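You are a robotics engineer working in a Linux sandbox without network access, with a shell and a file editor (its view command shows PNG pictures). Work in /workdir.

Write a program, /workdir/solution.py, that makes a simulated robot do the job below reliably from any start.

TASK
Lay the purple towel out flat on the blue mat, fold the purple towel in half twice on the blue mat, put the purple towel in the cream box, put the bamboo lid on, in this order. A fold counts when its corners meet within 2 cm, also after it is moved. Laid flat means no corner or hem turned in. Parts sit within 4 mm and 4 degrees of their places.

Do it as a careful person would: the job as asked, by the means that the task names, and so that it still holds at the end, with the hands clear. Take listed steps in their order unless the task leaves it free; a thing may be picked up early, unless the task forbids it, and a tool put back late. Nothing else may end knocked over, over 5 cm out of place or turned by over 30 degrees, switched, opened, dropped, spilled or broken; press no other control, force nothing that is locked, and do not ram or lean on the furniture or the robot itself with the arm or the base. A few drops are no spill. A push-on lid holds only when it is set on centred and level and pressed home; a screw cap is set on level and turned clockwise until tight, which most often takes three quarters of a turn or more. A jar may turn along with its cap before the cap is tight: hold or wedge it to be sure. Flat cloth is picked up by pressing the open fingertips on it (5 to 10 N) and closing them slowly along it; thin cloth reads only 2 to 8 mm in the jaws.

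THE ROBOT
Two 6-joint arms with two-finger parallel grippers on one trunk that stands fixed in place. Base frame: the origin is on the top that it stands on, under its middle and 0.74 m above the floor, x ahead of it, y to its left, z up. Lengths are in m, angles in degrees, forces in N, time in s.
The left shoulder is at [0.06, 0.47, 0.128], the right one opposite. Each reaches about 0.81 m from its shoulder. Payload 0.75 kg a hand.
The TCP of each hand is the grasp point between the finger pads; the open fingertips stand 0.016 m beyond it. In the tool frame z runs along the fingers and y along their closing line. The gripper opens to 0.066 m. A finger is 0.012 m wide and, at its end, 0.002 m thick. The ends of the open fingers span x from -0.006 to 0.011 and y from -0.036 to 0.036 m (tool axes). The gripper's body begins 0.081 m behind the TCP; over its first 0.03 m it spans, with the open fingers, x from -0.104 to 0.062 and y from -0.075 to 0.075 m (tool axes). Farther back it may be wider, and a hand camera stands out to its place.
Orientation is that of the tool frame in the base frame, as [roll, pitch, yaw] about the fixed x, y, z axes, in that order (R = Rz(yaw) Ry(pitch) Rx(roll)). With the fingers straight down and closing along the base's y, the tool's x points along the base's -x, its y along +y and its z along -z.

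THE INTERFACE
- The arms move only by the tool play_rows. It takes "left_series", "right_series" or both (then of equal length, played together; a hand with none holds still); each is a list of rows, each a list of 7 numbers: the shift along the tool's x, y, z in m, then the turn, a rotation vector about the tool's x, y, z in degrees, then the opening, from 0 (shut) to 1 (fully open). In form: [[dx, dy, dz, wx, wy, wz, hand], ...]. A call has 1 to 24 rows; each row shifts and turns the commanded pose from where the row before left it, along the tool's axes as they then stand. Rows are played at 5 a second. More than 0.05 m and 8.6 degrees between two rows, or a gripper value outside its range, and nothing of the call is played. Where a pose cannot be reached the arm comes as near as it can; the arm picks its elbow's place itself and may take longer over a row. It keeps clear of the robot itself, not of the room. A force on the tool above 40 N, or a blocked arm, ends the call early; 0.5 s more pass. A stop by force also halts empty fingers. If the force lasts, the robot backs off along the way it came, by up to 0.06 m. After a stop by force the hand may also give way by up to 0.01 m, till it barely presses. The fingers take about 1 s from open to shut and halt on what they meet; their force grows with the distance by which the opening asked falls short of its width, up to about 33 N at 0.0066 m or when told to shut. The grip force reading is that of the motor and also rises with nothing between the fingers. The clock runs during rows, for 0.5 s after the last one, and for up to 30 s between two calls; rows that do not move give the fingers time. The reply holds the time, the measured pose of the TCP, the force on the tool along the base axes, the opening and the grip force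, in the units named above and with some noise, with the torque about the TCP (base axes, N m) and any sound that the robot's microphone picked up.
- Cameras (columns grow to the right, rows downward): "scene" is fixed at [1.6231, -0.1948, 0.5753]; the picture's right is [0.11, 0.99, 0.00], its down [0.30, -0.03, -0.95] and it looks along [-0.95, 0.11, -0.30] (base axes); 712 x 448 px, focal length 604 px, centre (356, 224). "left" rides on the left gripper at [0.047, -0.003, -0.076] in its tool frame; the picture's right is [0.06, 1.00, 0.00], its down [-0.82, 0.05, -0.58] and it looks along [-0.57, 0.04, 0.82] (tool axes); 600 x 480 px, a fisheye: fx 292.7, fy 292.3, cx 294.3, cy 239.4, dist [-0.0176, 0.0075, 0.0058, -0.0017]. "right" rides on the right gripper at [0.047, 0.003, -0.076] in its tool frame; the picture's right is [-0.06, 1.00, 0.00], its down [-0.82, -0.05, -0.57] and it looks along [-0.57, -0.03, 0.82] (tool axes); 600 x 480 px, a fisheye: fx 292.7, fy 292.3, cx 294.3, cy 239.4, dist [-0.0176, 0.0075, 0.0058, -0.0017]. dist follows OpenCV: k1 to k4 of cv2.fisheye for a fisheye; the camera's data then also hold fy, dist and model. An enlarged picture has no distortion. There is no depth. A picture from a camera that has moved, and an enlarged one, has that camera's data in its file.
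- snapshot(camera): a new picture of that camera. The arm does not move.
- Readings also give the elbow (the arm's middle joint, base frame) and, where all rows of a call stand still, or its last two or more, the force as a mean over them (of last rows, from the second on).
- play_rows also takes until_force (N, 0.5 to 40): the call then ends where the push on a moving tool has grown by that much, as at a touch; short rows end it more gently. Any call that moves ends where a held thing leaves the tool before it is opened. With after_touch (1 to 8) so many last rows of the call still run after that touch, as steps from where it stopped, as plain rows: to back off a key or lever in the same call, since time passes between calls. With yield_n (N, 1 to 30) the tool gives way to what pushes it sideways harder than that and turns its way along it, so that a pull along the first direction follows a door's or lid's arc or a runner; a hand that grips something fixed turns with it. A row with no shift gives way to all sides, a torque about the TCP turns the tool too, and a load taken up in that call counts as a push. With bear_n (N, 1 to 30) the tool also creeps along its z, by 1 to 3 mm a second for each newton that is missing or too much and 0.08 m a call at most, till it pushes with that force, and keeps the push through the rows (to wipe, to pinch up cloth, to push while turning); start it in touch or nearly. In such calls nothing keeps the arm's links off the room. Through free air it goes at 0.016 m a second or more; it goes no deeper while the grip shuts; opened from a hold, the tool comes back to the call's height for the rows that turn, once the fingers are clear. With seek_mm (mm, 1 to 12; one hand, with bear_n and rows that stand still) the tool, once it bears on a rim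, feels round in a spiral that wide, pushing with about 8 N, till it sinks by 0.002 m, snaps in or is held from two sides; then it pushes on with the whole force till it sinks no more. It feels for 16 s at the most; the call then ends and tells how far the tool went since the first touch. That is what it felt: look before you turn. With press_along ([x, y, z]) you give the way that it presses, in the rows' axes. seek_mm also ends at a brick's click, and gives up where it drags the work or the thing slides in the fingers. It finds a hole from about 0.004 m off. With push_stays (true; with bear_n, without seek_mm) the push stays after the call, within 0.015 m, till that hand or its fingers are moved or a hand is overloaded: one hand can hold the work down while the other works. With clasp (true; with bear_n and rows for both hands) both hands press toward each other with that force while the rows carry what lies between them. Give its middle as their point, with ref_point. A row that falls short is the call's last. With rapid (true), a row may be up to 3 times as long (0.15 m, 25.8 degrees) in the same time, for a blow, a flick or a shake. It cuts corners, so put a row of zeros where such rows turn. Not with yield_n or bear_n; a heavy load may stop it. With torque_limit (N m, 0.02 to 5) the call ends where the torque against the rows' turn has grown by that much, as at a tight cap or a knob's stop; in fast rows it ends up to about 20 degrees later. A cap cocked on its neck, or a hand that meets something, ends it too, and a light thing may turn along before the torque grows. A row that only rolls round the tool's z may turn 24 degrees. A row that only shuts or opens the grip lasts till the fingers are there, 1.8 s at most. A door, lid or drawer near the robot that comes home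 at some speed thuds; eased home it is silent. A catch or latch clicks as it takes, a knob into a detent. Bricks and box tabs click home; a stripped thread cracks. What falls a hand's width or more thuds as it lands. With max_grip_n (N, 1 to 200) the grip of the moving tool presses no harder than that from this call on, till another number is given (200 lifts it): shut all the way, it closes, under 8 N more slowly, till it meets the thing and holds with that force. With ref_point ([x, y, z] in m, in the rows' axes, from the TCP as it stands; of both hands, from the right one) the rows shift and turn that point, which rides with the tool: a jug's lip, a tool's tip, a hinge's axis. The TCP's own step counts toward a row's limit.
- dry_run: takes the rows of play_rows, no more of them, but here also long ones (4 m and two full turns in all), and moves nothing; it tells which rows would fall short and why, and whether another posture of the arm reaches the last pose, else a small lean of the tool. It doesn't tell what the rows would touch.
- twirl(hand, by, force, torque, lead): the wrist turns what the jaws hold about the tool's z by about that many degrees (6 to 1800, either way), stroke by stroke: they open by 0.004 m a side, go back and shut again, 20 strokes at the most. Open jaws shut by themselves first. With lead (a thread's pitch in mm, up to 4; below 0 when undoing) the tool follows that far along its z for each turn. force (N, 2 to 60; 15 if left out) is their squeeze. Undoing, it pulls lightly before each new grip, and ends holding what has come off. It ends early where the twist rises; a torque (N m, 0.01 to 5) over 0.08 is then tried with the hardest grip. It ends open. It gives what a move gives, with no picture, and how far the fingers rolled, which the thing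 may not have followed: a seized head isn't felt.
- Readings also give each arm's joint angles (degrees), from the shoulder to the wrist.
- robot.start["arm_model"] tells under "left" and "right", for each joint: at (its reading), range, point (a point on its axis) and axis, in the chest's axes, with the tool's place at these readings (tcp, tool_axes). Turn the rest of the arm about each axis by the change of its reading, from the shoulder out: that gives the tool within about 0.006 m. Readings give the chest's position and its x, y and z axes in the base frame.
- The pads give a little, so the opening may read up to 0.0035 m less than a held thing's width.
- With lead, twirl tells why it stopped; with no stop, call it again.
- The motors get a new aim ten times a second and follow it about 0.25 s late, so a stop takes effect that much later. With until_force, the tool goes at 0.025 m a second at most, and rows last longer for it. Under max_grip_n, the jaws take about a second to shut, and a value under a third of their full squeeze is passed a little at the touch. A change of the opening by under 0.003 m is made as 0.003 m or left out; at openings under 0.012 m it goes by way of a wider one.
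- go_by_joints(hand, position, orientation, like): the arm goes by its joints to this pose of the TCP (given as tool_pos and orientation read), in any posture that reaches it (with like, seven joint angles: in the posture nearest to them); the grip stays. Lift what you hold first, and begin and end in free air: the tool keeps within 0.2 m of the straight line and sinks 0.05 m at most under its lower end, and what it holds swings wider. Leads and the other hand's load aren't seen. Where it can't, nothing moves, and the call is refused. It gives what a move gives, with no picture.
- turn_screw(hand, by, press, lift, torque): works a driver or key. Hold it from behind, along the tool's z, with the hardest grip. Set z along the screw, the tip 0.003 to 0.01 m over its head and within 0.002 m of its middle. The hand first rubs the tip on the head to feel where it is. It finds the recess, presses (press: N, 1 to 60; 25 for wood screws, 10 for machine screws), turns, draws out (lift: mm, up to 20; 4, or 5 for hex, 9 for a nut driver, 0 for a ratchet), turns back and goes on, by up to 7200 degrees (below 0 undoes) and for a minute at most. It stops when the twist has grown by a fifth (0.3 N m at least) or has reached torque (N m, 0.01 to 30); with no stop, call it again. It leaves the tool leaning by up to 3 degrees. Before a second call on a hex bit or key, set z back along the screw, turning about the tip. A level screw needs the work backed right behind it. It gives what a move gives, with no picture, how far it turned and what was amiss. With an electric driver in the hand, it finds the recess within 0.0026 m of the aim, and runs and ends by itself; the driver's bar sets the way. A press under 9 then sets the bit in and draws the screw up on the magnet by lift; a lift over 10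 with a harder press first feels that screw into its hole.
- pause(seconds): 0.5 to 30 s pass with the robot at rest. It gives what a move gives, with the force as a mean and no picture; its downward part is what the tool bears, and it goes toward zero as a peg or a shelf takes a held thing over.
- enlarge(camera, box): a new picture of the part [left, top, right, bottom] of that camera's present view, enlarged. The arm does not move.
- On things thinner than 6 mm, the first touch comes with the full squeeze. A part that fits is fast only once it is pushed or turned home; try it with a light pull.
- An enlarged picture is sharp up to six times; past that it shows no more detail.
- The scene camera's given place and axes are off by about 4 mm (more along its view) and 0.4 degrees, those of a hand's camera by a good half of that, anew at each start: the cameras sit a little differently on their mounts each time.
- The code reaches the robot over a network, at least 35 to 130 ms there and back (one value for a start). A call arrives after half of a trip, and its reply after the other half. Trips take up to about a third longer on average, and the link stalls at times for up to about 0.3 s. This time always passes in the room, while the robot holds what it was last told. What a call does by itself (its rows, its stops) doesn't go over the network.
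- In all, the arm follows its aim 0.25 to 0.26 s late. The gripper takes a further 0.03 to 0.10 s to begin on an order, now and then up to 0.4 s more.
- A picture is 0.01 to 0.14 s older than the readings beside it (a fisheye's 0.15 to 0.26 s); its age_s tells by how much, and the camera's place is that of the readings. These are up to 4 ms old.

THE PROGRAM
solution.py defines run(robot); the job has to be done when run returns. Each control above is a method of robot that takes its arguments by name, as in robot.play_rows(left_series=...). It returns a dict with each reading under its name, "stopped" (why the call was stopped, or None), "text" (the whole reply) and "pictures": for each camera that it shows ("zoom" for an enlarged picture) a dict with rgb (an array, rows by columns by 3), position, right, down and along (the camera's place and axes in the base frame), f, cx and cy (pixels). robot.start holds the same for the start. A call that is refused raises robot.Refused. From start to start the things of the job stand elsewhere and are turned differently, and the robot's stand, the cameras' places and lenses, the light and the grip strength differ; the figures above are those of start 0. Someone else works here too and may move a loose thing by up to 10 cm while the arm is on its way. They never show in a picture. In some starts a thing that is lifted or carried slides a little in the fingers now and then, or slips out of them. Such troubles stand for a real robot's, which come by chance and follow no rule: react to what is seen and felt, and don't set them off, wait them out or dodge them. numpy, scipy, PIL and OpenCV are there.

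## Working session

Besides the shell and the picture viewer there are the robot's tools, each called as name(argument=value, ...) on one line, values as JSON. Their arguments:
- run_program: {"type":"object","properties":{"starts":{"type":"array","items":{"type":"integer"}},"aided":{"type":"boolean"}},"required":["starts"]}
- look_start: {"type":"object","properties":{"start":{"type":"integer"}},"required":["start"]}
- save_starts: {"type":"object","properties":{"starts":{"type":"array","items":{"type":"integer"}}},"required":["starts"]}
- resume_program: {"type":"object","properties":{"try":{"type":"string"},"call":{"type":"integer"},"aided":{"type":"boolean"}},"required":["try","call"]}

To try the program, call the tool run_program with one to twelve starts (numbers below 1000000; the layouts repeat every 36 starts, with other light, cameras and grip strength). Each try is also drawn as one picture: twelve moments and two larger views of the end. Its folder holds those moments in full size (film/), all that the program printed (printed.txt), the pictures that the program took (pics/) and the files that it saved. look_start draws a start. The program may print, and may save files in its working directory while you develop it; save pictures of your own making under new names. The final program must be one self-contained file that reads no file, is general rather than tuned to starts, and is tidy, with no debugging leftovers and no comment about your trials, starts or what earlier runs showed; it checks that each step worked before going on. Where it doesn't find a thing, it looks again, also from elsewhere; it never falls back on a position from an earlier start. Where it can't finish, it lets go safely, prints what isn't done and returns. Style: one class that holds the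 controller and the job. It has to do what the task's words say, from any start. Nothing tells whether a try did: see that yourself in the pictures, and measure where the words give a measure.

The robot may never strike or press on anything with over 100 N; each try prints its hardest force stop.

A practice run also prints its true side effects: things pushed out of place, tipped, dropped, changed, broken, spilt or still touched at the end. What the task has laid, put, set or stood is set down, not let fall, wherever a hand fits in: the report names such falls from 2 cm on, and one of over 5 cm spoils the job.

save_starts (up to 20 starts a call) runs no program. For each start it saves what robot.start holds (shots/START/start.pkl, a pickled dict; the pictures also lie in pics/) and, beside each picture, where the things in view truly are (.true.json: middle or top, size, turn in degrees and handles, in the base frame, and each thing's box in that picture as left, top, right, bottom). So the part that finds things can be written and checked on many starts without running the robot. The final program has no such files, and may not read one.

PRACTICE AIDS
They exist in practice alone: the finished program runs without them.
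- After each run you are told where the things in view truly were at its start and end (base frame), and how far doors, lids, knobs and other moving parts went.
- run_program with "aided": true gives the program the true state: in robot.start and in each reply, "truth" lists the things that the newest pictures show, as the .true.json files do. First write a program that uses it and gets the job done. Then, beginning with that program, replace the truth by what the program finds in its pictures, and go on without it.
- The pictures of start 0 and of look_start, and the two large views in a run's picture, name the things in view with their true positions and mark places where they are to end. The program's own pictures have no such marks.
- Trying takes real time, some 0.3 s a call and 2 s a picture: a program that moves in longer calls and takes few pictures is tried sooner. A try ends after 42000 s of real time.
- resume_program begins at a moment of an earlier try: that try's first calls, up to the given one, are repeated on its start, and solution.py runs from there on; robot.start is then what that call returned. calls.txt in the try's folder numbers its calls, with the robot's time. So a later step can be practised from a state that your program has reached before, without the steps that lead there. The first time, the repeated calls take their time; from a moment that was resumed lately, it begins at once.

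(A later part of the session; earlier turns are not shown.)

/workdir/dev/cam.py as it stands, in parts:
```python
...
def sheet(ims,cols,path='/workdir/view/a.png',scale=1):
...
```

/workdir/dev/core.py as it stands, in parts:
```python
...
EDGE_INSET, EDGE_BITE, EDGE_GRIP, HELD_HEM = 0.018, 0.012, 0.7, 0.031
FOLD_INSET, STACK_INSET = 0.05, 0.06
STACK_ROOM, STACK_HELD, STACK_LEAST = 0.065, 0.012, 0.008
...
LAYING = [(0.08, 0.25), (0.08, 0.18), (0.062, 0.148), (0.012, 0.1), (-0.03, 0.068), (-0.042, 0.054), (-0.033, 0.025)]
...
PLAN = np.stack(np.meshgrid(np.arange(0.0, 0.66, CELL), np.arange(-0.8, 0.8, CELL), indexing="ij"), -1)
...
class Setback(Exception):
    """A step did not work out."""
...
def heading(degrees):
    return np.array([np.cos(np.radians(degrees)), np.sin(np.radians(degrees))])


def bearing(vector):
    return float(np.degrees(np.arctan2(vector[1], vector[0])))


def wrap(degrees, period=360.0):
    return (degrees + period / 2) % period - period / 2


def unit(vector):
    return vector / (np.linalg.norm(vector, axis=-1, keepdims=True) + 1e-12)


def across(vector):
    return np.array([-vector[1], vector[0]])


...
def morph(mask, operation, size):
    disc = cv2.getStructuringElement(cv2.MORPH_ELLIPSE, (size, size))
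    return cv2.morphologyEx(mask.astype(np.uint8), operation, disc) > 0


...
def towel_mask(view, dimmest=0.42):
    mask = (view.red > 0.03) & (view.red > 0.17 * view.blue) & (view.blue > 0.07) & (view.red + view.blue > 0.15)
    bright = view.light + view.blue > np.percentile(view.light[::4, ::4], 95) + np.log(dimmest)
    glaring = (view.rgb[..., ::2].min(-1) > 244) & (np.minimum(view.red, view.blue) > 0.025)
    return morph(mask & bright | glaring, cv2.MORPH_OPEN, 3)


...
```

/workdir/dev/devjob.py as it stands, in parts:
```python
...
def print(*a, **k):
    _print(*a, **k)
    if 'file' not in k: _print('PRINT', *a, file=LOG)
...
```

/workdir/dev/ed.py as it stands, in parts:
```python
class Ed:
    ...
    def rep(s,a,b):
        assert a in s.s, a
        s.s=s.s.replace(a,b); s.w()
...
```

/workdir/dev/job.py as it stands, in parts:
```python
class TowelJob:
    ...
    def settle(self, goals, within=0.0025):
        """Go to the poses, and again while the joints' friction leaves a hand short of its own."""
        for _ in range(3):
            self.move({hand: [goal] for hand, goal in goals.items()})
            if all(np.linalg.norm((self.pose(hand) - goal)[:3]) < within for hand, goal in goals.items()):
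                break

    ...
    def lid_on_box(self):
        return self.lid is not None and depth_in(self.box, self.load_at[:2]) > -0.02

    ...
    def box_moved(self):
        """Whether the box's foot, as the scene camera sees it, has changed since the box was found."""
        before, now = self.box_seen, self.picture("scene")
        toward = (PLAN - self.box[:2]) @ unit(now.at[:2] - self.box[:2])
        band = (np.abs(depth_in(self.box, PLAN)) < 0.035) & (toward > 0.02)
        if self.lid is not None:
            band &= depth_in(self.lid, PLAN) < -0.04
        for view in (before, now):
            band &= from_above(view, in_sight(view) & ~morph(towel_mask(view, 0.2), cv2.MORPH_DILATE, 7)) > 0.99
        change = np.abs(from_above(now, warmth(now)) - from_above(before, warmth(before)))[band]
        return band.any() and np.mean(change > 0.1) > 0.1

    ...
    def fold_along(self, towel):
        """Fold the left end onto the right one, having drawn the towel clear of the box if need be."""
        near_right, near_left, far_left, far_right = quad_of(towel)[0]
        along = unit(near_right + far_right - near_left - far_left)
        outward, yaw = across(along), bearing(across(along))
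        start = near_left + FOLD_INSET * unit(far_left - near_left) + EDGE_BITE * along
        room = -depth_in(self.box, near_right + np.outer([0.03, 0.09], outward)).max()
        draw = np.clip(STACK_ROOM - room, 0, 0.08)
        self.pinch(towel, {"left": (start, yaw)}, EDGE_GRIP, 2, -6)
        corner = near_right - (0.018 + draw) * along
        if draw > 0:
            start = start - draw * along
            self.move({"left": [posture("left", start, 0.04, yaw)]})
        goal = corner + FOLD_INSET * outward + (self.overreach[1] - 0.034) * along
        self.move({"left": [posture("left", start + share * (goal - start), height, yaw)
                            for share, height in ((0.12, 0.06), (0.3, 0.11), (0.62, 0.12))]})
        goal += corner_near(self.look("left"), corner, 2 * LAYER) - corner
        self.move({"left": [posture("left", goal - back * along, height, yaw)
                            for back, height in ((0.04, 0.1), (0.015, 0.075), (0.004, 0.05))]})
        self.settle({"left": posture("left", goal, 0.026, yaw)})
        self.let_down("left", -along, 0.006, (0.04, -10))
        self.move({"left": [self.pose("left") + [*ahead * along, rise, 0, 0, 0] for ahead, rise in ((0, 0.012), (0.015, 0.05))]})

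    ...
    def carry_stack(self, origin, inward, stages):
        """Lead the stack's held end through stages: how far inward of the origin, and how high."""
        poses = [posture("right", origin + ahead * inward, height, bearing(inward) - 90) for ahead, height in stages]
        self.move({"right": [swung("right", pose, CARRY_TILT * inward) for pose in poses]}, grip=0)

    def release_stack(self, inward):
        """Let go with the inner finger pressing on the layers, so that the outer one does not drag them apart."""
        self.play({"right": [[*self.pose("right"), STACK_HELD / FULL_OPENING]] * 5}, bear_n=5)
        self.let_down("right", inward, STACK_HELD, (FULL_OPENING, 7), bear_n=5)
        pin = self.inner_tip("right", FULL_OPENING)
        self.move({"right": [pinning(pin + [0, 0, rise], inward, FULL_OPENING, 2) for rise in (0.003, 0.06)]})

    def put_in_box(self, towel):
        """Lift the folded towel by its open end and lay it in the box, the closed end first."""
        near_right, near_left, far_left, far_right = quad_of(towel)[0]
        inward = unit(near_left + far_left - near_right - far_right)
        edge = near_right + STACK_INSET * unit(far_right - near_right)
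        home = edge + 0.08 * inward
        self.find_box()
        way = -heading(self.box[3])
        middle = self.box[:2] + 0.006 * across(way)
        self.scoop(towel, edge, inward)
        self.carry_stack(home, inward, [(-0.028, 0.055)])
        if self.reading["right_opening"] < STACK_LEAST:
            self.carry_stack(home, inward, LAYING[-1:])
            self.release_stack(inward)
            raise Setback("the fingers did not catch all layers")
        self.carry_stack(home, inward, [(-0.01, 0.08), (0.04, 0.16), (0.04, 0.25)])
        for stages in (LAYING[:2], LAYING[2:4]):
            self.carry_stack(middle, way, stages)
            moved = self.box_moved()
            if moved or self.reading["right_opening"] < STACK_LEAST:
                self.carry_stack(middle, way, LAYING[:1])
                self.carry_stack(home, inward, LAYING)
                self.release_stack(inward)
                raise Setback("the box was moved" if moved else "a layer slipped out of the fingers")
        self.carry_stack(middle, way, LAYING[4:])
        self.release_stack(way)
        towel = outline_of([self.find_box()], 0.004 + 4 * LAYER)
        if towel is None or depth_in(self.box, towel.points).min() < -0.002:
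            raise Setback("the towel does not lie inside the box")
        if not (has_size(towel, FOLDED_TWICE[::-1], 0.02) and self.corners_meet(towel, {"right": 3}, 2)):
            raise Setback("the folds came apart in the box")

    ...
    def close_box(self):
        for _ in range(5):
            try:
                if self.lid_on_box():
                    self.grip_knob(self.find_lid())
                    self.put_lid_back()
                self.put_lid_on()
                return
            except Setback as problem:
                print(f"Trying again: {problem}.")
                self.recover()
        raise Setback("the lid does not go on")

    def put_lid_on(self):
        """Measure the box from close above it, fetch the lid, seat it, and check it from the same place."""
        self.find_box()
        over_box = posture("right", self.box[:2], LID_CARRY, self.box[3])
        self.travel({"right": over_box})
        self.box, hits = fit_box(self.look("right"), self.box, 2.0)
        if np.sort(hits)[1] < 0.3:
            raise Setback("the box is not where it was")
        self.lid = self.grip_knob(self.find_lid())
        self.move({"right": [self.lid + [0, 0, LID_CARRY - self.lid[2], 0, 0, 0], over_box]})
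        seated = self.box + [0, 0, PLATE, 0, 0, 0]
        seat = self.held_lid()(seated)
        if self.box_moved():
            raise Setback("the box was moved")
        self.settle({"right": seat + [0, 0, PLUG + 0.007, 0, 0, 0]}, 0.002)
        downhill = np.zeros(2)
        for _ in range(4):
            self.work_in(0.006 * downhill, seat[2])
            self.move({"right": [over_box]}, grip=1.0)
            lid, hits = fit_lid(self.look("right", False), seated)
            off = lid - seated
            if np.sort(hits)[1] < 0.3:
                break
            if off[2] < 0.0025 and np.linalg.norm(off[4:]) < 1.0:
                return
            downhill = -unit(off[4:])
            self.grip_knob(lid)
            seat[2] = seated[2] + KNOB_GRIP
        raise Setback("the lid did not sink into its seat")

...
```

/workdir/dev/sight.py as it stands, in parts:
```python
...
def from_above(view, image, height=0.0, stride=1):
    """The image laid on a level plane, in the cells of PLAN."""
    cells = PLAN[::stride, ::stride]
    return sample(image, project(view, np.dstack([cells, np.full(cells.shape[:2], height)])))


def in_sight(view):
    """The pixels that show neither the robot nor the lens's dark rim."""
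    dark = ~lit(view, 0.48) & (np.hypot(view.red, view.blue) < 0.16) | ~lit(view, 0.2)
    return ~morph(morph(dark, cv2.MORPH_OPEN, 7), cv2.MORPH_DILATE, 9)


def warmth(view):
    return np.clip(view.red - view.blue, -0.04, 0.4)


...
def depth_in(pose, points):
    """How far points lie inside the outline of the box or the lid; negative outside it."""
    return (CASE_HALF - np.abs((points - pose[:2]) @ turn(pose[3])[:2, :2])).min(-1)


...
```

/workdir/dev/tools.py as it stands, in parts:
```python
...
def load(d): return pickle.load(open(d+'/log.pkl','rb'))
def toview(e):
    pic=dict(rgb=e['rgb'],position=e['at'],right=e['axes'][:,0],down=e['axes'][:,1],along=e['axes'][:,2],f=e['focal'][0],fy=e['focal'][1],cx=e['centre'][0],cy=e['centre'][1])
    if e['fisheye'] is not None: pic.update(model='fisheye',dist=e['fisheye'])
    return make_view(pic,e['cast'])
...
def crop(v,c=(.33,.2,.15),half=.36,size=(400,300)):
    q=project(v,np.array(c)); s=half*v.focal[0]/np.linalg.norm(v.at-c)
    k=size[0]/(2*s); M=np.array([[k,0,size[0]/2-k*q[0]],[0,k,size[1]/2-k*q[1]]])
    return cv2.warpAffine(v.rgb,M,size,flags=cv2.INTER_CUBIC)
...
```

```bash
cd /workdir/dev; cat x_nudge.py; echo ------; cat x_body.py; echo ------; cat variants.json; echo; cat k.txt; cat ed.py; cat t_gap2.py; echo -----; cat t_gap4.py; echo ----; cat tools.py
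```

```text
def experiment(j):
    global CAP
    CAP = 2000
    st, a = pickle.load(open('/workdir/runs/059_start42/states/162_put_in_box.pkl', 'rb')); vars(j).update(st); j.mat_doubt = np.zeros((6, 6))
    j.box_seen = j.picture('scene'); towel = a[0]
    ORD = []; f = lambda a: str((np.asarray(a) * 1000).round().astype(int).tolist()).replace(', ', ' ')
    def true():
        c = np.array(j.robot.known['purple towel']['own_corners'])
        if not ORD: ORD.extend(np.argsort(c[:, 2]))
        return c[ORD]
    def report(tag):
        c = true()
        print(tag, 'tip', f(j.pose('right')[:3]), 'F', j.reading['right_contact_force'], 'bottom', f(c[0]), 'rel', f(c[1:] - c[0]), 'mid', f(j.robot.known['purple towel']['centre']), 'spread', round(1000 * np.linalg.norm(c[:, None, :2] - c[:, :2], axis=-1).max()))
    def drag(spot, way, top, yaw, force, tag):
        j.travel({'right': posture('right', spot, top + 0.025, yaw)}, 0)
        j.settle({'right': posture('right', spot, top + 0.004, yaw)}); report(tag + ' over')
        j.play({'right': [[*j.pose('right'), 0]] * 4}, bear_n=force); report(tag + ' pressed')
        here = j.pose('right')
        j.play({'right': [[*(here + [*share * way, 0, 0, 0, 0]), 0] for share in (0.2, 0.4, 0.6, 0.8, 1, 1)]}, bear_n=force); report(tag + ' drawn')
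        j.move({'right': [j.pose('right') + [0, 0, 0.03, 0, 0, 0]]}); report(tag + ' up')
    exec(open('/workdir/dev/x_body.py').read(), globals() | locals())
------
import json
k = int(open('/workdir/dev/k.txt').read()); open('/workdir/dev/k.txt', 'w').write(str(k + 1))
P = json.load(open('/workdir/dev/variants.json')); print('VARIANT', P['list'][k]); P = P['base'] | P['list'][k]
Z = []
def rep(tag, way):
    c = true(); R = np.array([[way[0], way[1], 0], [-way[1], way[0], 0], [0, 0, 1]]); t = j.robot.known['purple towel']
    print(tag, f"o{j.reading['right_opening']*1000:.1f}", 'tip', f(j.pose('right')[:3]), 'bottom-tip', f((c[0] - j.pose('right')[:3]) @ R.T), 'rel(out,side,z)', f((c[1:] - c[0]) @ R.T), 'mid', f(t['centre']), 'top', t['top_z'], 'spread', round(1000 * np.linalg.norm(c[:, None, :2] - c[:, :2], axis=-1).max()))
def zoom(tag, at, half=70):
    j.reading = j.robot.pause(seconds=0.5); j.just_moved = False
    q = project(j.box_seen, np.array(at)); box = [int(q[0] - half), int(q[1] - 0.75 * half), int(q[0] + half), int(q[1] + 0.75 * half)]
    Z.append((tag, j.robot.enlarge(camera='scene', box=box)['pictures']['zoom']['rgb'])); pickle.dump(Z, open('zoom.pkl', 'wb'))

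near_right, near_left, far_left, far_right = quad_of(towel)[0]
inward = unit(near_left + far_left - near_right - far_right); edge = near_right + P['side'] * unit(far_right - near_right)
rep('start', inward)
way = -heading(j.box[3]); middle = j.box[:2] + P['mid'] * across(way); home = edge + 0.08 * inward; way0 = way; way = heading(bearing(way) + P['rot'])
j.scoop(towel, edge, inward); rep('pinched', inward)
j.carry_stack(home, inward, [(-0.028, 0.055), (-0.01, 0.08), (0.04, 0.16), (0.04, 0.25)]); rep('hanging', inward)
j.carry_stack(middle, way, LAYING[:2]); rep('over', way)
j.carry_stack(middle, way, LAYING[2:4]); rep('half', way)
ps = []
for (ahead, height), share in zip(P['laying'], (0.4, 0.8, 1)):
    w = heading(bearing(way) + share * P['twist']); ps.append(swung('right', posture('right', middle + ahead * way, height, bearing(w) - 90), P['tilt'] * w))
j.move({'right': ps}, grip=0); way = w; rep('laid', way0); zoom('laid', [*middle, 0.04], 90)
if P['f']:
    j.play({'right': [[*j.pose('right'), STACK_HELD / FULL_OPENING]] * 5}, bear_n=P['f']); rep('down', way0)
    j.let_down('right', way, STACK_HELD, (FULL_OPENING, P['t1']), bear_n=P['f']); rep('open', way0); zoom('open', [*middle, 0.04], 90)
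else:
    j.let_down('right', way, STACK_HELD, (FULL_OPENING, P['t1'])); rep('open', way0)
pin = j.inner_tip('right', FULL_OPENING)
j.move({'right': [pinning(pin + [*-out * way, rise], way, FULL_OPENING, tilt) for out, rise, tilt in P['exit']]}); rep('up', way0)
v = j.find_box(); Z.append(('end', v.rgb)); pickle.dump(Z, open('zoom.pkl', 'wb')); rep('end', way0)
t2 = outline_of([v], 0.026); print('depth', depth_in(j.box, t2.points).min(), quad_of(t2)[1], j.corners_meet(t2, {'right': 3}, 2)); Z.append(('meet', j.views[-1]['rgb'])); pickle.dump(Z, open('zoom.pkl', 'wb'))

b = j.robot.known['cream box']; R = np.array([way0, across(way0)]); print('in box: mid', f(R @ (np.array(j.robot.known['purple towel']['centre'][:2]) - b['centre'][:2])), 'corner', f(R @ (true()[:, :2].mean(0) - b['centre'][:2])), 'box', b['centre'], 'quad', f((quad_of(t2)[0] - j.box[:2]) @ R.T))
------
{"base": {"side": 0.035, "mid": 0.021, "rot": -9, "twist": 14, "tilt": 21, "f": 4, "t1": 7, "exit": [[0, 0.003, 2], [0, 0.06, 2]], "laying": [[-0.03, 0.068], [-0.042, 0.054], [-0.033, 0.025]]}, "list": [{}, {"laying": [[-0.025, 0.068], [-0.036, 0.05], [-0.038, 0.022]]}]}

2class Ed:
    def __init__(s,p): s.p='/workdir/dev/'+p; s.s=open(s.p).read()
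    def rep(s,a,b):
        assert a in s.s, a
        s.s=s.s.replace(a,b); s.w()
    def between(s,a,b,new):
        i=s.s.index(a); j=s.s.index(b,i); s.s=s.s[:i]+new+s.s[j:]; s.w()
    def w(s): open(s.p,'w').write(s.s)
exec(open('/workdir/dev/tools.py').read())
f=lambda a: str((np.asarray(a)*1000).round().astype(int).tolist()).replace(', ',' ')
OUT=[]
for d in sorted(glob.glob('/workdir/runs/0*')):
    n,s=int(d.split('/')[-1][:3]),int(d.split('start')[1])
    if n<46 or not os.path.exists(d+'/notes.pkl'): continue
    N=[x for x in pickle.load(open(d+'/notes.pkl','rb')) if x[0]=='meet']
    if not N: continue
    V,C=load(d)
    for _,call,vi,towel,(idx,folds) in N:
        for k,(hand,index) in enumerate(idx.items()):
            if vi+k>=len(V) or V[vi+k]['name']!=hand: continue
            e=V[vi+k]; P=tcorners(e)
            if P is None: continue
            quad=quad_of(towel)[0]; sides=np.array(sorted(quad[[index-1,index-3]]-quad[index],key=np.linalg.norm)); ways=unit(sides)
            P=P[np.linalg.norm(P[:,:2]-quad[index],axis=1)<.08]; P=P[np.argsort(P[:,2])]
            OUT.append(dict(n=n,s=s,call=call,folds=folds,index=index,towel=towel,e={k:v for k,v in e.items() if k!='reading'},P=P,quad=quad,sides=sides))
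pickle.dump(OUT,open('/workdir/dev/g.pkl','wb'))
for r in sorted(OUT,key=lambda r:(r['folds'],r['index'])):
    ways=unit(r['sides']); P=r['P']; top=LAYER*2**r['folds']
    g=corner_gap(toview(r['e']),r['quad'][r['index']],ways,top)
    print(r['n'],r['s'],r['call'],'folds',r['folds'],'idx',r['index'],'len',f(np.linalg.norm(r['sides'],axis=1)),'gap',f(g),'true rel(short,long)',f((P[1:,:2]-P[0,:2])@ways.T),'z',f(P[:,2]),'spread',round(1000*np.linalg.norm(P[:,None,:2]-P[:,:2],axis=-1).max()))
-----
exec(open('/workdir/dev/tools.py').read())
R=[r for r in pickle.load(open('/workdir/dev/g.pkl','rb'))]
def prof(view, corner, inward, aside, height, half, sig):
    depth, spread = np.arange(-0.02, 0.06, 0.0005), np.linspace(-half, half, 25)[:, None]
    steps = []
    for slant in np.linspace(-0.3, 0.3, 9):
        spots = corner + aside + spread[..., None] * unit(aside) + (depth + slant * spread)[..., None] * inward
        pixels = project(view, np.dstack([spots, np.full(spots.shape[:2], height)]))
        light = sample(view.light, pixels).mean(0)
        steps.append(gaussian_filter1d(light, sig, order=1) - gaussian_filter1d(median_filter(np.gradient(light), 25), 2))
    step = np.max(steps, axis=0)
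    outline = depth[np.argmax(sample(towel_mask(view), pixels).mean(0) > 0.5)]
    ok=(step == maximum_filter1d(step, 9)) & (depth < outline + 0.045)&(depth>outline+.001)&(step>.002)
    return outline, [(round(1000*(d-outline)),round(1000*s,1)) for d,s in zip(depth[ok],step[ok])]
for r in sorted(R,key=lambda r:(r['folds'],r['index'])):
    v=toview(r['e']); ways=unit(r['sides']); c=r['quad'][r['index']]; h=LAYER*2**r['folds']
    print(r['n'],r['s'],r['folds'],r['index'],'long',*prof(v,c,ways[1],.022*ways[0],h,.012,2)[1],'| short',*prof(v,c,ways[0],.035*ways[1],h,.012,2)[1])
----
exec(open('/workdir/dev/core.py').read())
exec('def sheet'+open('/workdir/dev/cam.py').read().split('def sheet')[1])
import pickle,glob,os,re,sys,time
np.set_printoptions(precision=4,suppress=True,linewidth=200)
def runs(n): return sorted(glob.glob(f'/workdir/runs/{int(n):03d}_*'),key=lambda s:int(re.search(r'start(\d+)',s).group(1)))
def load(d): return pickle.load(open(d+'/log.pkl','rb'))
def toview(e):
    pic=dict(rgb=e['rgb'],position=e['at'],right=e['axes'][:,0],down=e['axes'][:,1],along=e['axes'][:,2],f=e['focal'][0],fy=e['focal'][1],cx=e['centre'][0],cy=e['centre'][1])
    if e['fisheye'] is not None: pic.update(model='fisheye',dist=e['fisheye'])
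    return make_view(pic,e['cast'])
def label(im,t):
    im=np.ascontiguousarray(im); cv2.putText(im,str(t),(4,16),0,.55,(0,0,0),3); cv2.putText(im,str(t),(4,16),0,.55,(255,255,0),1); return im
def topv(v,x0=.08,x1=.6,y0=-.2,y1=.62,res=.0015,z=.003,img=None):
    X,Y=np.meshgrid(np.arange(x0,x1,res),np.arange(y0,y1,res),indexing='ij')
    return sample(v.rgb if img is None else img,project(v,np.stack([X,Y,0*X+z],-1))).astype(np.uint8)
def crop(v,c=(.33,.2,.15),half=.36,size=(400,300)):
    q=project(v,np.array(c)); s=half*v.focal[0]/np.linalg.norm(v.at-c)
    k=size[0]/(2*s); M=np.array([[k,0,size[0]/2-k*q[0]],[0,k,size[1]/2-k*q[1]]])
    return cv2.warpAffine(v.rgb,M,size,flags=cv2.INTER_CUBIC)
def tcorners(e):
    t=[t for t in (e['truth'] or []) if t['name']=='purple towel']
    return np.array(t[0]['own_corners']) if t else None
exec(open('/workdir/dev/sight.py').read())
def L(n,s): return load(f'/workdir/runs/{n:03d}_start{s}')
def tr(e,name):
    t=[t for t in (e['truth'] or []) if t['name']==name]
    return t[-1] if t else None
def show(V,idx,cols=3,size=None):
    sheet([label(V[i]['rgb'].copy() if size is None else cv2.resize(V[i]['rgb'],size,interpolation=cv2.INTER_AREA),f"{i} {V[i]['name']} {V[i].get('step','')}") for i in idx],cols)
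def draw(v,pose,half=CASE_HALF,im=None,col=(255,0,0)):
    im=v.rgb.copy() if im is None else im
    t=np.linspace(-1,1,33); o=np.ones_like(t)
    P=np.concatenate([np.stack(p,-1) for p in ((o,t),(-o,t),(t,o),(t,-o))])*half
    for q in project(v,pose[:3]+P@axes_of(pose)[:,:2].T): cv2.circle(im,(int(round(q[0])),int(round(q[1]))),1,col,-1)
    return im
```

```bash
cd /workdir/dev; cp core.py core_v8.py; cp sight.py sight_v8.py; cp job.py job_v8.py
cat > /tmp/e.py <<'EOF'
exec(open('/workdir/dev/ed.py').read())
c=Ed('core.py')
c.rep("FOLD_INSET, STACK_INSET = 0.05, 0.06","FOLD_INSET, STACK_INSET, STACK_SKEW = 0.05, 0.035, 9")
j=Ed('job.py')
j.rep("goal = corner + FOLD_INSET * outward + (self.overreach[1] - 0.034) * along","goal = corner + (FOLD_INSET + 0.006) * outward + (self.overreach[1] - 0.036) * along")
j.rep('''        """Lift the folded towel by its open end and lay it in the box, the closed end first."""''',
'''        """Lift the folded towel by its loose corners, which hang it a little askew, and lay it in the box."""''')
j.rep('''        way = -heading(self.box[3])
        middle = self.box[:2] + 0.006 * across(way)
''','''        way, way_back = -heading(self.box[3] - STACK_SKEW), heading(bearing(inward) - STACK_SKEW)
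        middle = self.box[:2] - 0.021 * across(heading(self.box[3]))
''')
j.rep('''                self.carry_stack(home, inward, LAYING)
                self.release_stack(inward)
                raise Setback("the box was moved" if''','''                self.carry_stack(home, way_back, LAYING)
                self.release_stack(way_back)
                raise Setback("the box was moved" if''')
EOF
python /tmp/e.py
cat > t_moved.py <<'EOF'
exec(open('/workdir/dev/tools.py').read())
# all box_moved checks in logged runs: pair of scene views
rows=[]
for d in sorted(glob.glob('/workdir/runs/0*')):
    n,s=int(d.split('/')[-1][:3]),int(d.split('start')[1])
    if n<40 or not os.path.exists(d+'/log.pkl') or not os.path.exists(d+'/log.txt'): continue
    lines=open(d+'/log.txt').read().split('\n')
    if not any('MOVED?' in l for l in lines): continue
    V,C=load(d); seen=None; last=None
    for l in lines:
        m=re.search(r'scene v(\d+)',l)
        if m: last=int(m.group(1))
        if l.startswith('  BOX') and last is not None and V[last]['step']=='find_box' if last is not None and last<len(V) else False: seen=last
        if 'MOVED?' in l and seen is not None and last<len(V):
            rows.append((n,s,l.split()[1],{k:V[seen][k] for k in V[seen] if k!='reading'},{k:V[last][k] for k in V[last] if k!='reading'},seen,last))
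pickle.dump(rows,open('/workdir/dev/moved.pkl','wb')); print(len(rows))
EOF
time python t_moved.py; ls -la moved.pkl
```

```text
159
-rw-r--r-- 1 agent agent 185122084 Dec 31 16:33 moved.pkl
real	0m9.789s
user	0m1.292s
sys	0m8.413s
```

```bash
cd /workdir/dev; cat > t_moved2.py <<'EOF'
exec(open('/workdir/dev/tools.py').read())
R=pickle.load(open('/workdir/dev/moved.pkl','rb'))
def boxt(e):
    t=[t for t in (e['truth'] or []) if t['name']=='cream box']
    return np.array([*t[0]['centre'][:2],t[0]['yaw']]) if t else None
def test(a,b,box,clip,thr,lid=None,shift=(0,0)):
    before,now=toview(a),toview(b)
    if any(shift): before.at=before.at+[*shift,0]
    toward = (PLAN - box[:2]) @ unit(now.at[:2] - box[:2])
    band = (np.abs(depth_in(box, PLAN)) < 0.035) & (toward > 0.02)
    for view in (before, now):
        band &= from_above(view, in_sight(view) & ~morph(towel_mask(view, 0.2), cv2.MORPH_DILATE, 7)) > 0.99
    out=[]
    for cl,th in zip(clip,thr):
        change = np.abs(from_above(now, np.clip(warmth(now),*cl)) - from_above(before, np.clip(warmth(before),*cl)))[band]
        out.append(np.mean(change>th) if band.any() else -1)
    return np.round(out,3)
CL=[(-.04,.4),(0,.15),(0,.1),(0,.12)]; TH=[.1,.08,.05,.06]
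for n,s,res,a,b,i,k in R:
    box=b['box']; A,B=boxt(a),boxt(b)
    mv=None if A is None or B is None else np.round([*(1000*(B-A)[:2]),B[2]-A[2]])
    r=test(a,b,box,CL,TH)
    print(n,s,i,k,b['step'][:10],res,'moved',mv,r,'| fake x15',test(a,b,box,CL,TH,shift=(.015,0)),'y15',test(a,b,box,CL,TH,shift=(0,.015)),'y30',test(a,b,box,CL,TH,shift=(0,.03))) if (r[0]>.02 or res=='True' or k%5==0) else None
EOF
time python t_moved2.py
```

```text
Traceback (most recent call last):
  File "/workdir/dev/t_moved2.py", line 20, in <module>
    box=b['box']; A,B=boxt(a),boxt(b)
                      ~~~~^^^
  File "/workdir/dev/t_moved2.py", line 5, in boxt
    return np.array([*t[0]['centre'][:2],t[0]['yaw']]) if t else None
                      ~~~~^^^^^^^^^^
KeyError: 'centre'

real	0m0.823s
user	0m0.780s
sys	0m0.248s
```

```bash
cd /workdir/dev; sed -i "s/if t\['name'\]=='cream box'\]/if t['name']=='cream box' and 'centre' in t]/" t_moved2.py; time python t_moved2.py
```

```text
51 10 7 15  False moved [0. 0. 0.] [0. 0. 0. 0.] | fake x15 [0.172 0.138 0.149 0.147] y15 [0.11  0.101 0.116 0.11 ] y30 [0.259 0.242 0.253 0.252]
51 10 43 45 put_in_box False moved [0. 0. 0.] [0. 0. 0. 0.] | fake x15 [0.157 0.125 0.135 0.133] y15 [0.119 0.108 0.125 0.119] y30 [0.278 0.259 0.27  0.269]
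51 15 8 25  False moved [0. 0. 0.] [0. 0. 0. 0.] | fake x15 [0.063 0.056 0.061 0.061] y15 [0.157 0.126 0.14  0.137] y30 [0.323 0.27  0.283 0.281]
51 15 8 45  False moved [0. 0. 0.] [0. 0. 0. 0.] | fake x15 [0.087 0.072 0.077 0.076] y15 [0.118 0.096 0.104 0.106] y30 [0.248 0.198 0.204 0.205]
51 15 8 65  False moved [0. 0. 0.] [0. 0. 0. 0.] | fake x15 [0.12  0.104 0.122 0.113] y15 [0.166 0.121 0.134 0.132] y30 [0.301 0.231 0.236 0.238]
51 15 8 75  False moved [0. 0. 0.] [0.    0.    0.002 0.001] | fake x15 [0.087 0.075 0.082 0.08 ] y15 [0.144 0.115 0.127 0.126] y30 [0.317 0.269 0.281 0.282]
51 15 8 85  False moved [0. 0. 0.] [0.    0.    0.004 0.002] | fake x15 [0.085 0.074 0.081 0.079] y15 [0.146 0.115 0.13  0.128] y30 [0.319 0.272 0.286 0.284]
51 15 8 95  False moved [0. 0. 0.] [0.    0.    0.003 0.002] | fake x15 [0.087 0.074 0.085 0.08 ] y15 [0.149 0.116 0.129 0.128] y30 [0.32  0.271 0.285 0.284]
51 15 8 105  False moved [0. 0. 0.] [0.    0.001 0.004 0.003] | fake x15 [0.087 0.075 0.083 0.08 ] y15 [0.146 0.114 0.128 0.127] y30 [0.32  0.271 0.284 0.283]
51 15 8 115  False moved [0. 0. 0.] [0.    0.    0.003 0.002] | fake x15 [0.087 0.077 0.089 0.085] y15 [0.146 0.117 0.128 0.127] y30 [0.316 0.271 0.282 0.282]
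51 15 8 125  False moved [0. 0. 0.] [0.    0.    0.003 0.002] | fake x15 [0.091 0.079 0.09  0.087] y15 [0.144 0.116 0.131 0.13 ] y30 [0.326 0.279 0.294 0.293]
51 15 8 135  False moved [0. 0. 0.] [0.    0.    0.003 0.002] | fake x15 [0.095 0.082 0.097 0.095] y15 [0.14  0.111 0.125 0.124] y30 [0.313 0.268 0.283 0.281]
51 34 5 40  False moved [0. 0. 0.] [0. 0. 0. 0.] | fake x15 [0.134 0.106 0.112 0.111] y15 [0.107 0.096 0.107 0.106] y30 [0.229 0.215 0.233 0.231]
51 35 7 35  False moved [0. 0. 0.] [0. 0. 0. 0.] | fake x15 [0.152 0.107 0.119 0.117] y15 [0.137 0.115 0.125 0.124] y30 [0.277 0.23  0.237 0.236]
53 36 4 25  False moved [0. 0. 0.] [0. 0. 0. 0.] | fake x15 [0.088 0.085 0.089 0.087] y15 [0.145 0.124 0.128 0.127] y30 [0.321 0.306 0.314 0.313]
53 36 4 45  False moved [0. 0. 0.] [0. 0. 0. 0.] | fake x15 [0.088 0.085 0.089 0.087] y15 [0.145 0.124 0.128 0.127] y30 [0.32  0.306 0.313 0.313]
53 36 4 65  False moved [0. 0. 0.] [0. 0. 0. 0.] | fake x15 [0.088 0.085 0.089 0.087] y15 [0.145 0.123 0.128 0.127] y30 [0.321 0.306 0.313 0.313]
53 36 4 85  False moved [0. 0. 0.] [0. 0. 0. 0.] | fake x15 [0.088 0.085 0.089 0.087] y15 [0.145 0.123 0.128 0.127] y30 [0.32  0.305 0.313 0.313]
53 37 4 40  False moved [0. 0. 0.] [0. 0. 0. 0.] | fake x15 [0.155 0.125 0.132 0.13 ] y15 [0.135 0.123 0.129 0.128] y30 [0.222 0.206 0.202 0.204]
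53 37 51 70  False moved [0. 0. 0.] [0. 0. 0. 0.] | fake x15 [0.169 0.139 0.144 0.143] y15 [0.099 0.088 0.092 0.092] y30 [0.16  0.146 0.146 0.147]
53 39 85 90  False moved [0. 0. 0.] [0. 0. 0. 0.] | fake x15 [0.131 0.112 0.129 0.126] y15 [0.207 0.174 0.182 0.179] y30 [0.382 0.366 0.377 0.375]
54 15 8 10 put_in_box False moved [-1.  2.  0.] [0. 0. 0. 0.] | fake x15 [0.091 0.083 0.09  0.088] y15 [0.189 0.133 0.139 0.143] y30 [0.373 0.293 0.3   0.302]
59 40 5 20  False moved [0. 0. 0.] [0. 0. 0. 0.] | fake x15 [0.142 0.108 0.115 0.114] y15 [0.112 0.097 0.109 0.105] y30 [0.252 0.248 0.267 0.263]
59 40 5 50  False moved [0. 0. 0.] [0. 0. 0. 0.] | fake x15 [0.142 0.108 0.117 0.115] y15 [0.115 0.101 0.113 0.107] y30 [0.256 0.252 0.271 0.267]
59 41 5 28  True moved [-60. -11.   0.] [0.416 0.402 0.42  0.414] | fake x15 [0.549 0.532 0.552 0.545] y15 [0.515 0.487 0.508 0.502] y30 [0.612 0.585 0.605 0.599]
59 41 53 55 put_in_box False moved [0. 0. 0.] [0. 0. 0. 0.] | fake x15 [0.156 0.114 0.121 0.121] y15 [0.157 0.125 0.132 0.13 ] y30 [0.285 0.238 0.25  0.244]
59 41 61 66 put_lid_on False moved [0. 0. 0.] [0.026 0.025 0.027 0.026] | fake x15 [0.176 0.137 0.145 0.143] y15 [0.167 0.15  0.156 0.156] y30 [0.301 0.263 0.275 0.271]
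59 42 7 15  False moved [0. 0. 0.] [0. 0. 0. 0.] | fake x15 [0.158 0.117 0.13  0.129] y15 [0.26  0.162 0.166 0.166] y30 [0.394 0.324 0.335 0.331]
59 42 7 35  False moved [0. 0. 0.] [0. 0. 0. 0.] | fake x15 [0.157 0.117 0.128 0.127] y15 [0.27  0.161 0.165 0.166] y30 [0.399 0.324 0.332 0.332]
59 42 57 63 put_lid_on True moved [0. 0. 0.] [0.265 0.132 0.137 0.133] | fake x15 [0.363 0.221 0.25  0.237] y15 [0.418 0.294 0.312 0.298] y30 [0.586 0.46  0.487 0.47 ]
59 42 65 70 put_lid_on True moved [0. 0. 0.] [0.255 0.124 0.13  0.127] | fake x15 [0.349 0.213 0.244 0.229] y15 [0.41  0.285 0.306 0.292] y30 [0.578 0.453 0.482 0.463]
59 42 72 77 put_lid_on True moved [0. 0. 0.] [0.26  0.13  0.133 0.132] | fake x15 [0.356 0.217 0.248 0.231] y15 [0.409 0.289 0.304 0.292] y30 [0.579 0.453 0.476 0.457]
59 42 79 84 put_lid_on True moved [0. 0. 0.] [0.278 0.133 0.138 0.135] | fake x15 [0.365 0.222 0.248 0.232] y15 [0.421 0.29  0.305 0.296] y30 [0.583 0.453 0.476 0.458]
59 42 86 91 put_lid_on True moved [0. 0. 0.] [0.295 0.144 0.147 0.146] | fake x15 [0.375 0.229 0.257 0.239] y15 [0.432 0.295 0.306 0.301] y30 [0.593 0.453 0.475 0.46 ]
59 43 7 15  False moved [0. 0. 0.] [0. 0. 0. 0.] | fake x15 [0.133 0.116 0.119 0.118] y15 [0.095 0.085 0.092 0.09 ] y30 [0.24  0.233 0.249 0.242]
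59 43 7 35  False moved [0. 0. 0.] [0. 0. 0. 0.] | fake x15 [0.133 0.116 0.118 0.119] y15 [0.095 0.086 0.092 0.091] y30 [0.241 0.233 0.248 0.241]
real	1m40.465s
user	1m28.192s
sys	0m17.351s
```

```bash
cd /workdir/dev; cat > t_moved3.py <<'EOF'
exec(open('/workdir/dev/tools.py').read())
R=[r for r in pickle.load(open('/workdir/dev/moved.pkl','rb')) if r[4]['step']=='put_lid_on']
ims=[]
for n,s,res,a,b,i,k in R:
    before,now=toview(a),toview(b); box=b['box']
    t=[t for t in a['truth'] if t['name']=='bamboo lid' and 'centre' in t][-1]; lid=np.array([*t['centre'],t['yaw'],0,0])
    lid[3]=box[3]+wrap(lid[3]-box[3]+90,180) if abs(wrap(lid[3]-box[3],180))>50 else lid[3]
    toward = (PLAN - box[:2]) @ unit(now.at[:2] - box[:2])
    band = (np.abs(depth_in(box, PLAN)) < 0.035) & (toward > 0.02)&(depth_in(lid,PLAN)<-.04)
    for view in (before, now):
        band &= from_above(view, in_sight(view) & ~morph(towel_mask(view, 0.2), cv2.MORPH_DILATE, 7)) > 0.99
    out=[]
    for cl,th in zip([(-.04,.4),(0,.15),(0,.1),(0,.12)],[.1,.08,.05,.06]):
        change = np.abs(from_above(now, np.clip(warmth(now),*cl)) - from_above(before, np.clip(warmth(before),*cl)))[band]
        out.append(np.mean(change>th))
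    print(n,s,i,k,res,np.round(out,3))
    if (n,s,i)==(59,42,57):
        for v in (before,now):
            ims+=[crop(v,(*box[:2],.03),.25,(600,400))]
        for v in (before,now):
            w=SimpleNamespace(**{**vars(v),'rgb':cv2.applyColorMap(np.clip((warmth(v)+.04)*580,0,255).astype(np.uint8),cv2.COLORMAP_JET)[...,::-1].copy()}); ims+=[crop(w,(*box[:2],.03),.25,(600,400))]
sheet(ims,2)
EOF
time python t_moved3.py
```

```text
51 10 51 56 False [0. 0. 0. 0.]
51 34 54 59 False [0. 0. 0. 0.]
51 35 57 63 False [0. 0. 0. 0.]
59 41 61 66 False [0. 0. 0. 0.]
59 42 57 63 True [0.156 0.    0.002 0.   ]
59 42 65 70 True [0.15  0.    0.002 0.   ]
59 42 72 77 True [0.146 0.    0.    0.   ]
59 42 79 84 True [0.164 0.    0.001 0.   ]
59 42 86 91 True [0.167 0.    0.    0.   ]
59 43 58 63 False [0. 0. 0. 0.]
real	0m6.168s
user	0m5.507s
sys	0m1.039s
```

View /workdir/view/a.png

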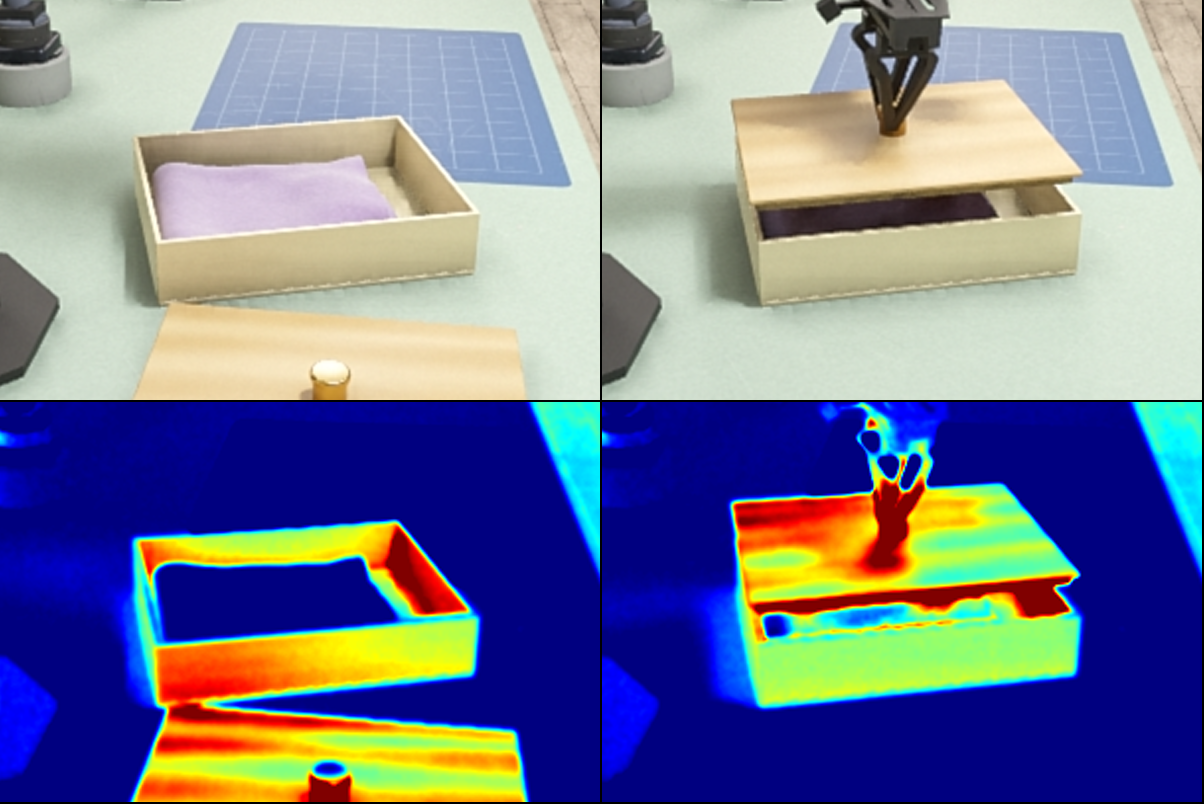

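```bash
cd /workdir/dev; cat > /tmp/e.py <<'EOF'
exec(open('/workdir/dev/ed.py').read())
j=Ed('job.py')
j.rep('''        change = np.abs(from_above(now, warmth(now)) - from_above(before, warmth(before)))[band]
        return band.any() and np.mean(change > 0.1) > 0.1''','''        was, stands = (from_above(view, np.clip(warmth(view), 0, 0.15))[band] for view in (before, now))
        return band.any() and np.mean(np.abs(stands - was) > 0.08) > 0.08''')
j.rep('''        for _ in range(5):
            try:
                if self.lid_on_box():''','''        for attempt in range(6):
            try:
                if self.lid_on_box():''')
j.rep("                self.put_lid_on()\n","                self.put_lid_on(watch_box=attempt < 3)\n")
j.rep("def put_lid_on(self):","def put_lid_on(self, watch_box):")
j.rep('''        if self.box_moved():
            raise Setback("the box was moved")
        self.settle({"right": seat''','''        if watch_box and self.box_moved():
            raise Setback("the box was moved")
        self.settle({"right": seat''')
EOF
python /tmp/e.py; time python t_gap2.py; cat t_gap3.py
```

```text
53 37 117 folds 1 idx 0 len [138 396] gap [-4 -3] true rel(short,long) [[0 -9]] z [3 18] spread 9
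53 38 249 folds 1 idx 0 len [136 395] gap [2 -4] true rel(short,long) [[2 -8]] z [3 16] spread 8
53 39 246 folds 1 idx 0 len [136 395] gap [-8 -1] true rel(short,long) [[-1 -8]] z [3 19] spread 8
59 40 100 folds 1 idx 0 len [136 399] gap [-1 -6] true rel(short,long) [[3 -13]] z [5 18] spread 13
59 41 135 folds 1 idx 0 len [142 392] gap [-2 -4] true rel(short,long) [[-2 -10]] z [9 19] spread 10
59 42 130 folds 1 idx 0 len [132 397] gap [-1 -5] true rel(short,long) [[3 -10]] z [7 21] spread 11
59 43 126 folds 1 idx 0 len [136 404] gap [-1 -6] true rel(short,long) [[3 -10]] z [4 18] spread 11
53 37 117 folds 1 idx 1 len [141 396] gap [-2 12] true rel(short,long) [[0 11]] z [3 16] spread 11
53 38 249 folds 1 idx 1 len [140 395] gap [-2 13] true rel(short,long) [[-1 12]] z [3 11] spread 12
53 39 246 folds 1 idx 1 len [140 395] gap [-6 13] true rel(short,long) [[0 11]] z [3 19] spread 11
59 40 100 folds 1 idx 1 len [140 399] gap [-1 15] true rel(short,long) [[-2 17]] z [3 12] spread 17
59 41 135 folds 1 idx 1 len [140 392] gap [-3 12] true rel(short,long) [[-2 11]] z [4 16] spread 11
59 42 130 folds 1 idx 1 len [140 397] gap [-3 14] true rel(short,long) [[-2 13]] z [4 17] spread 13
59 43 126 folds 1 idx 1 len [139 404] gap [-3 13] true rel(short,long) [[-1 12]] z [9 17] spread 12
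53 37 145 folds 2 idx 0 len [144 192] gap [-2 6] true rel(short,long) [[-2 -8] [0 -13] [0 -7]] z [3 9 14 27] spread 13
53 38 277 folds 2 idx 0 len [148 189] gap [7 17] true rel(short,long) [[1 -6] [9 0] [17 12]] z [3 11 17 32] spread 23
53 39 275 folds 2 idx 0 len [138 189] gap [5 9] true rel(short,long) [[-4 -8] [-2 -9] [7 1]] z [3 10 16 30] spread 14
54 15 1 folds 2 idx 0 len [144 189] gap [7 17] true rel(short,long) [[-1 -6] [6 -11] [16 6]] z [4 10 16 25] spread 21
54 15 9 folds 2 idx 0 len [144 189] gap [4 14] true rel(short,long) [[0 -6] [6 -11] [15 5]] z [4 10 16 24] spread 19
54 15 31 folds 2 idx 0 len [139 193] gap [5 19] true rel(short,long) [[-2 -6] [6 -11] [12 8]] z [4 10 16 26] spread 19
59 40 128 folds 2 idx 0 len [138 191] gap [3 20] true rel(short,long) [[1 -9] [-1 -3] [10 8]] z [4 10 16 25] spread 19
59 41 162 folds 2 idx 0 len [142 194] gap [-1 7] true rel(short,long) [[-4 -8] [-2 -17] [-1 -11]] z [3 9 14 24] spread 17
59 42 159 folds 2 idx 0 len [142 193] gap [3 11] true rel(short,long) [[-1 -8] [-8 -15] [2 -6]] z [3 9 13 24] spread 17
59 43 159 folds 2 idx 0 len [140 193] gap [-2 11] true rel(short,long) [[1 -8] [0 -13] [2 -3]] z [3 9 14 25] spread 13
53 37 175 folds 2 idx 3 len [141 180] gap [-2 21] true rel(short,long) [[-5 14] [-4 12] [-6 18]] z [8 13 19 29] spread 18
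53 39 306 folds 2 idx 3 len [135 199] gap [-3 29] true rel(short,long) [[-3 -8] [-6 7] [-3 16]] z [8 17 19 29] spread 24
54 15 61 folds 2 idx 3 len [125 188] gap [7 35] true rel(short,long) [[-8 14] [0 7] [5 24]] z [8 13 18 40] spread 26
54 15 77 folds 2 idx 3 len [129 189] gap [3 29] true rel(short,long) [[-5 14] [2 8] [2 24]] z [9 14 18 30] spread 25
59 41 193 folds 2 idx 3 len [138 187] gap [-6 14] true rel(short,long) [[2 -9] [-8 -2] [-3 1]] z [8 13 18 27] spread 11
59 42 190 folds 2 idx 3 len [138 179] gap [-8 16] true rel(short,long) [[12 -5] [22 -2] [-6 9]] z [8 11 15 24] spread 30
59 43 192 folds 2 idx 3 len [135 181] gap [1 13] true rel(short,long) [[-10 10] [-14 4] [-12 11]] z [8 16 19 36] spread 16
60 42 27 folds 2 idx 3 len [136 191] gap [4 -1] true rel(short,long) [[0 1] [-11 -3] [-10 9]] z [8 14 17 24] spread 14
61 42 27 folds 2 idx 3 len [135 179] gap [4 1] true rel(short,long) [[-1 -7] [-8 -12] [-10 -2]] z [9 11 13 32] spread 15
62 42 26 folds 2 idx 3 len [138 176] gap [-1 3] true rel(short,long) [[1 -8] [-9 -9] [-12 6]] z [8 9 12 32] spread 18
63 42 25 folds 2 idx 3 len [131 180] gap [-3 5] true rel(short,long) [[9 17] [7 12] [-3 6]] z [8 8 11 26] spread 20
64 42 25 folds 2 idx 3 len [138 175] gap [-5 5] true rel(short,long) [[-8 -13] [-1 -5] [-10 -6]] z [8 10 11 28] spread 16
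exec(open('/workdir/dev/tools.py').read())
R=[r for r in pickle.load(open('/workdir/dev/g.pkl','rb')) if r['folds']==2]
ims=[]
for r in sorted(R,key=lambda r:r['index']):
    v=toview(r['e']); ways=unit(r['sides']); c=r['quad'][r['index']]; res=.0003
    a,b=np.meshgrid(np.arange(-.025,.075,res),np.arange(-.025,.065,res),indexing='ij')
    pts=c+a[...,None]*ways[0]+b[...,None]*ways[1]; px=project(v,np.dstack([pts,np.full(a.shape,.022)]))
    im=sample(v.rgb,px); g=im[...,1]; m=sample(towel_mask(v),px)>.5; lo,hi=np.percentile(g[m],[1,99.5])
    im=np.clip((im-lo*.8)/(hi-lo*.8)*230,0,255).astype(np.uint8)
    top=[top_edge(v,c,ways[0],.04*ways[1],.022),top_edge(v,c,ways[1],.022*ways[0],.022)]
    q=lambda t:(int((t[1]+.025)/res),int((t[0]+.025)/res))
    cv2.drawMarker(im,q(top),(255,0,0),0,12,1)
    P=r['P']; T=(P[:,:2]-P[-1,:2])@ways.T
    ims.append(label(im,f"{r['n']}/{r['s']} "+' '.join(f'{1000*t[0]:.0f},{1000*t[1]:.0f}' for t in T[2::-1])))
sheet(ims,6)
real	0m10.738s
user	0m10.003s
sys	0m0.977s
```

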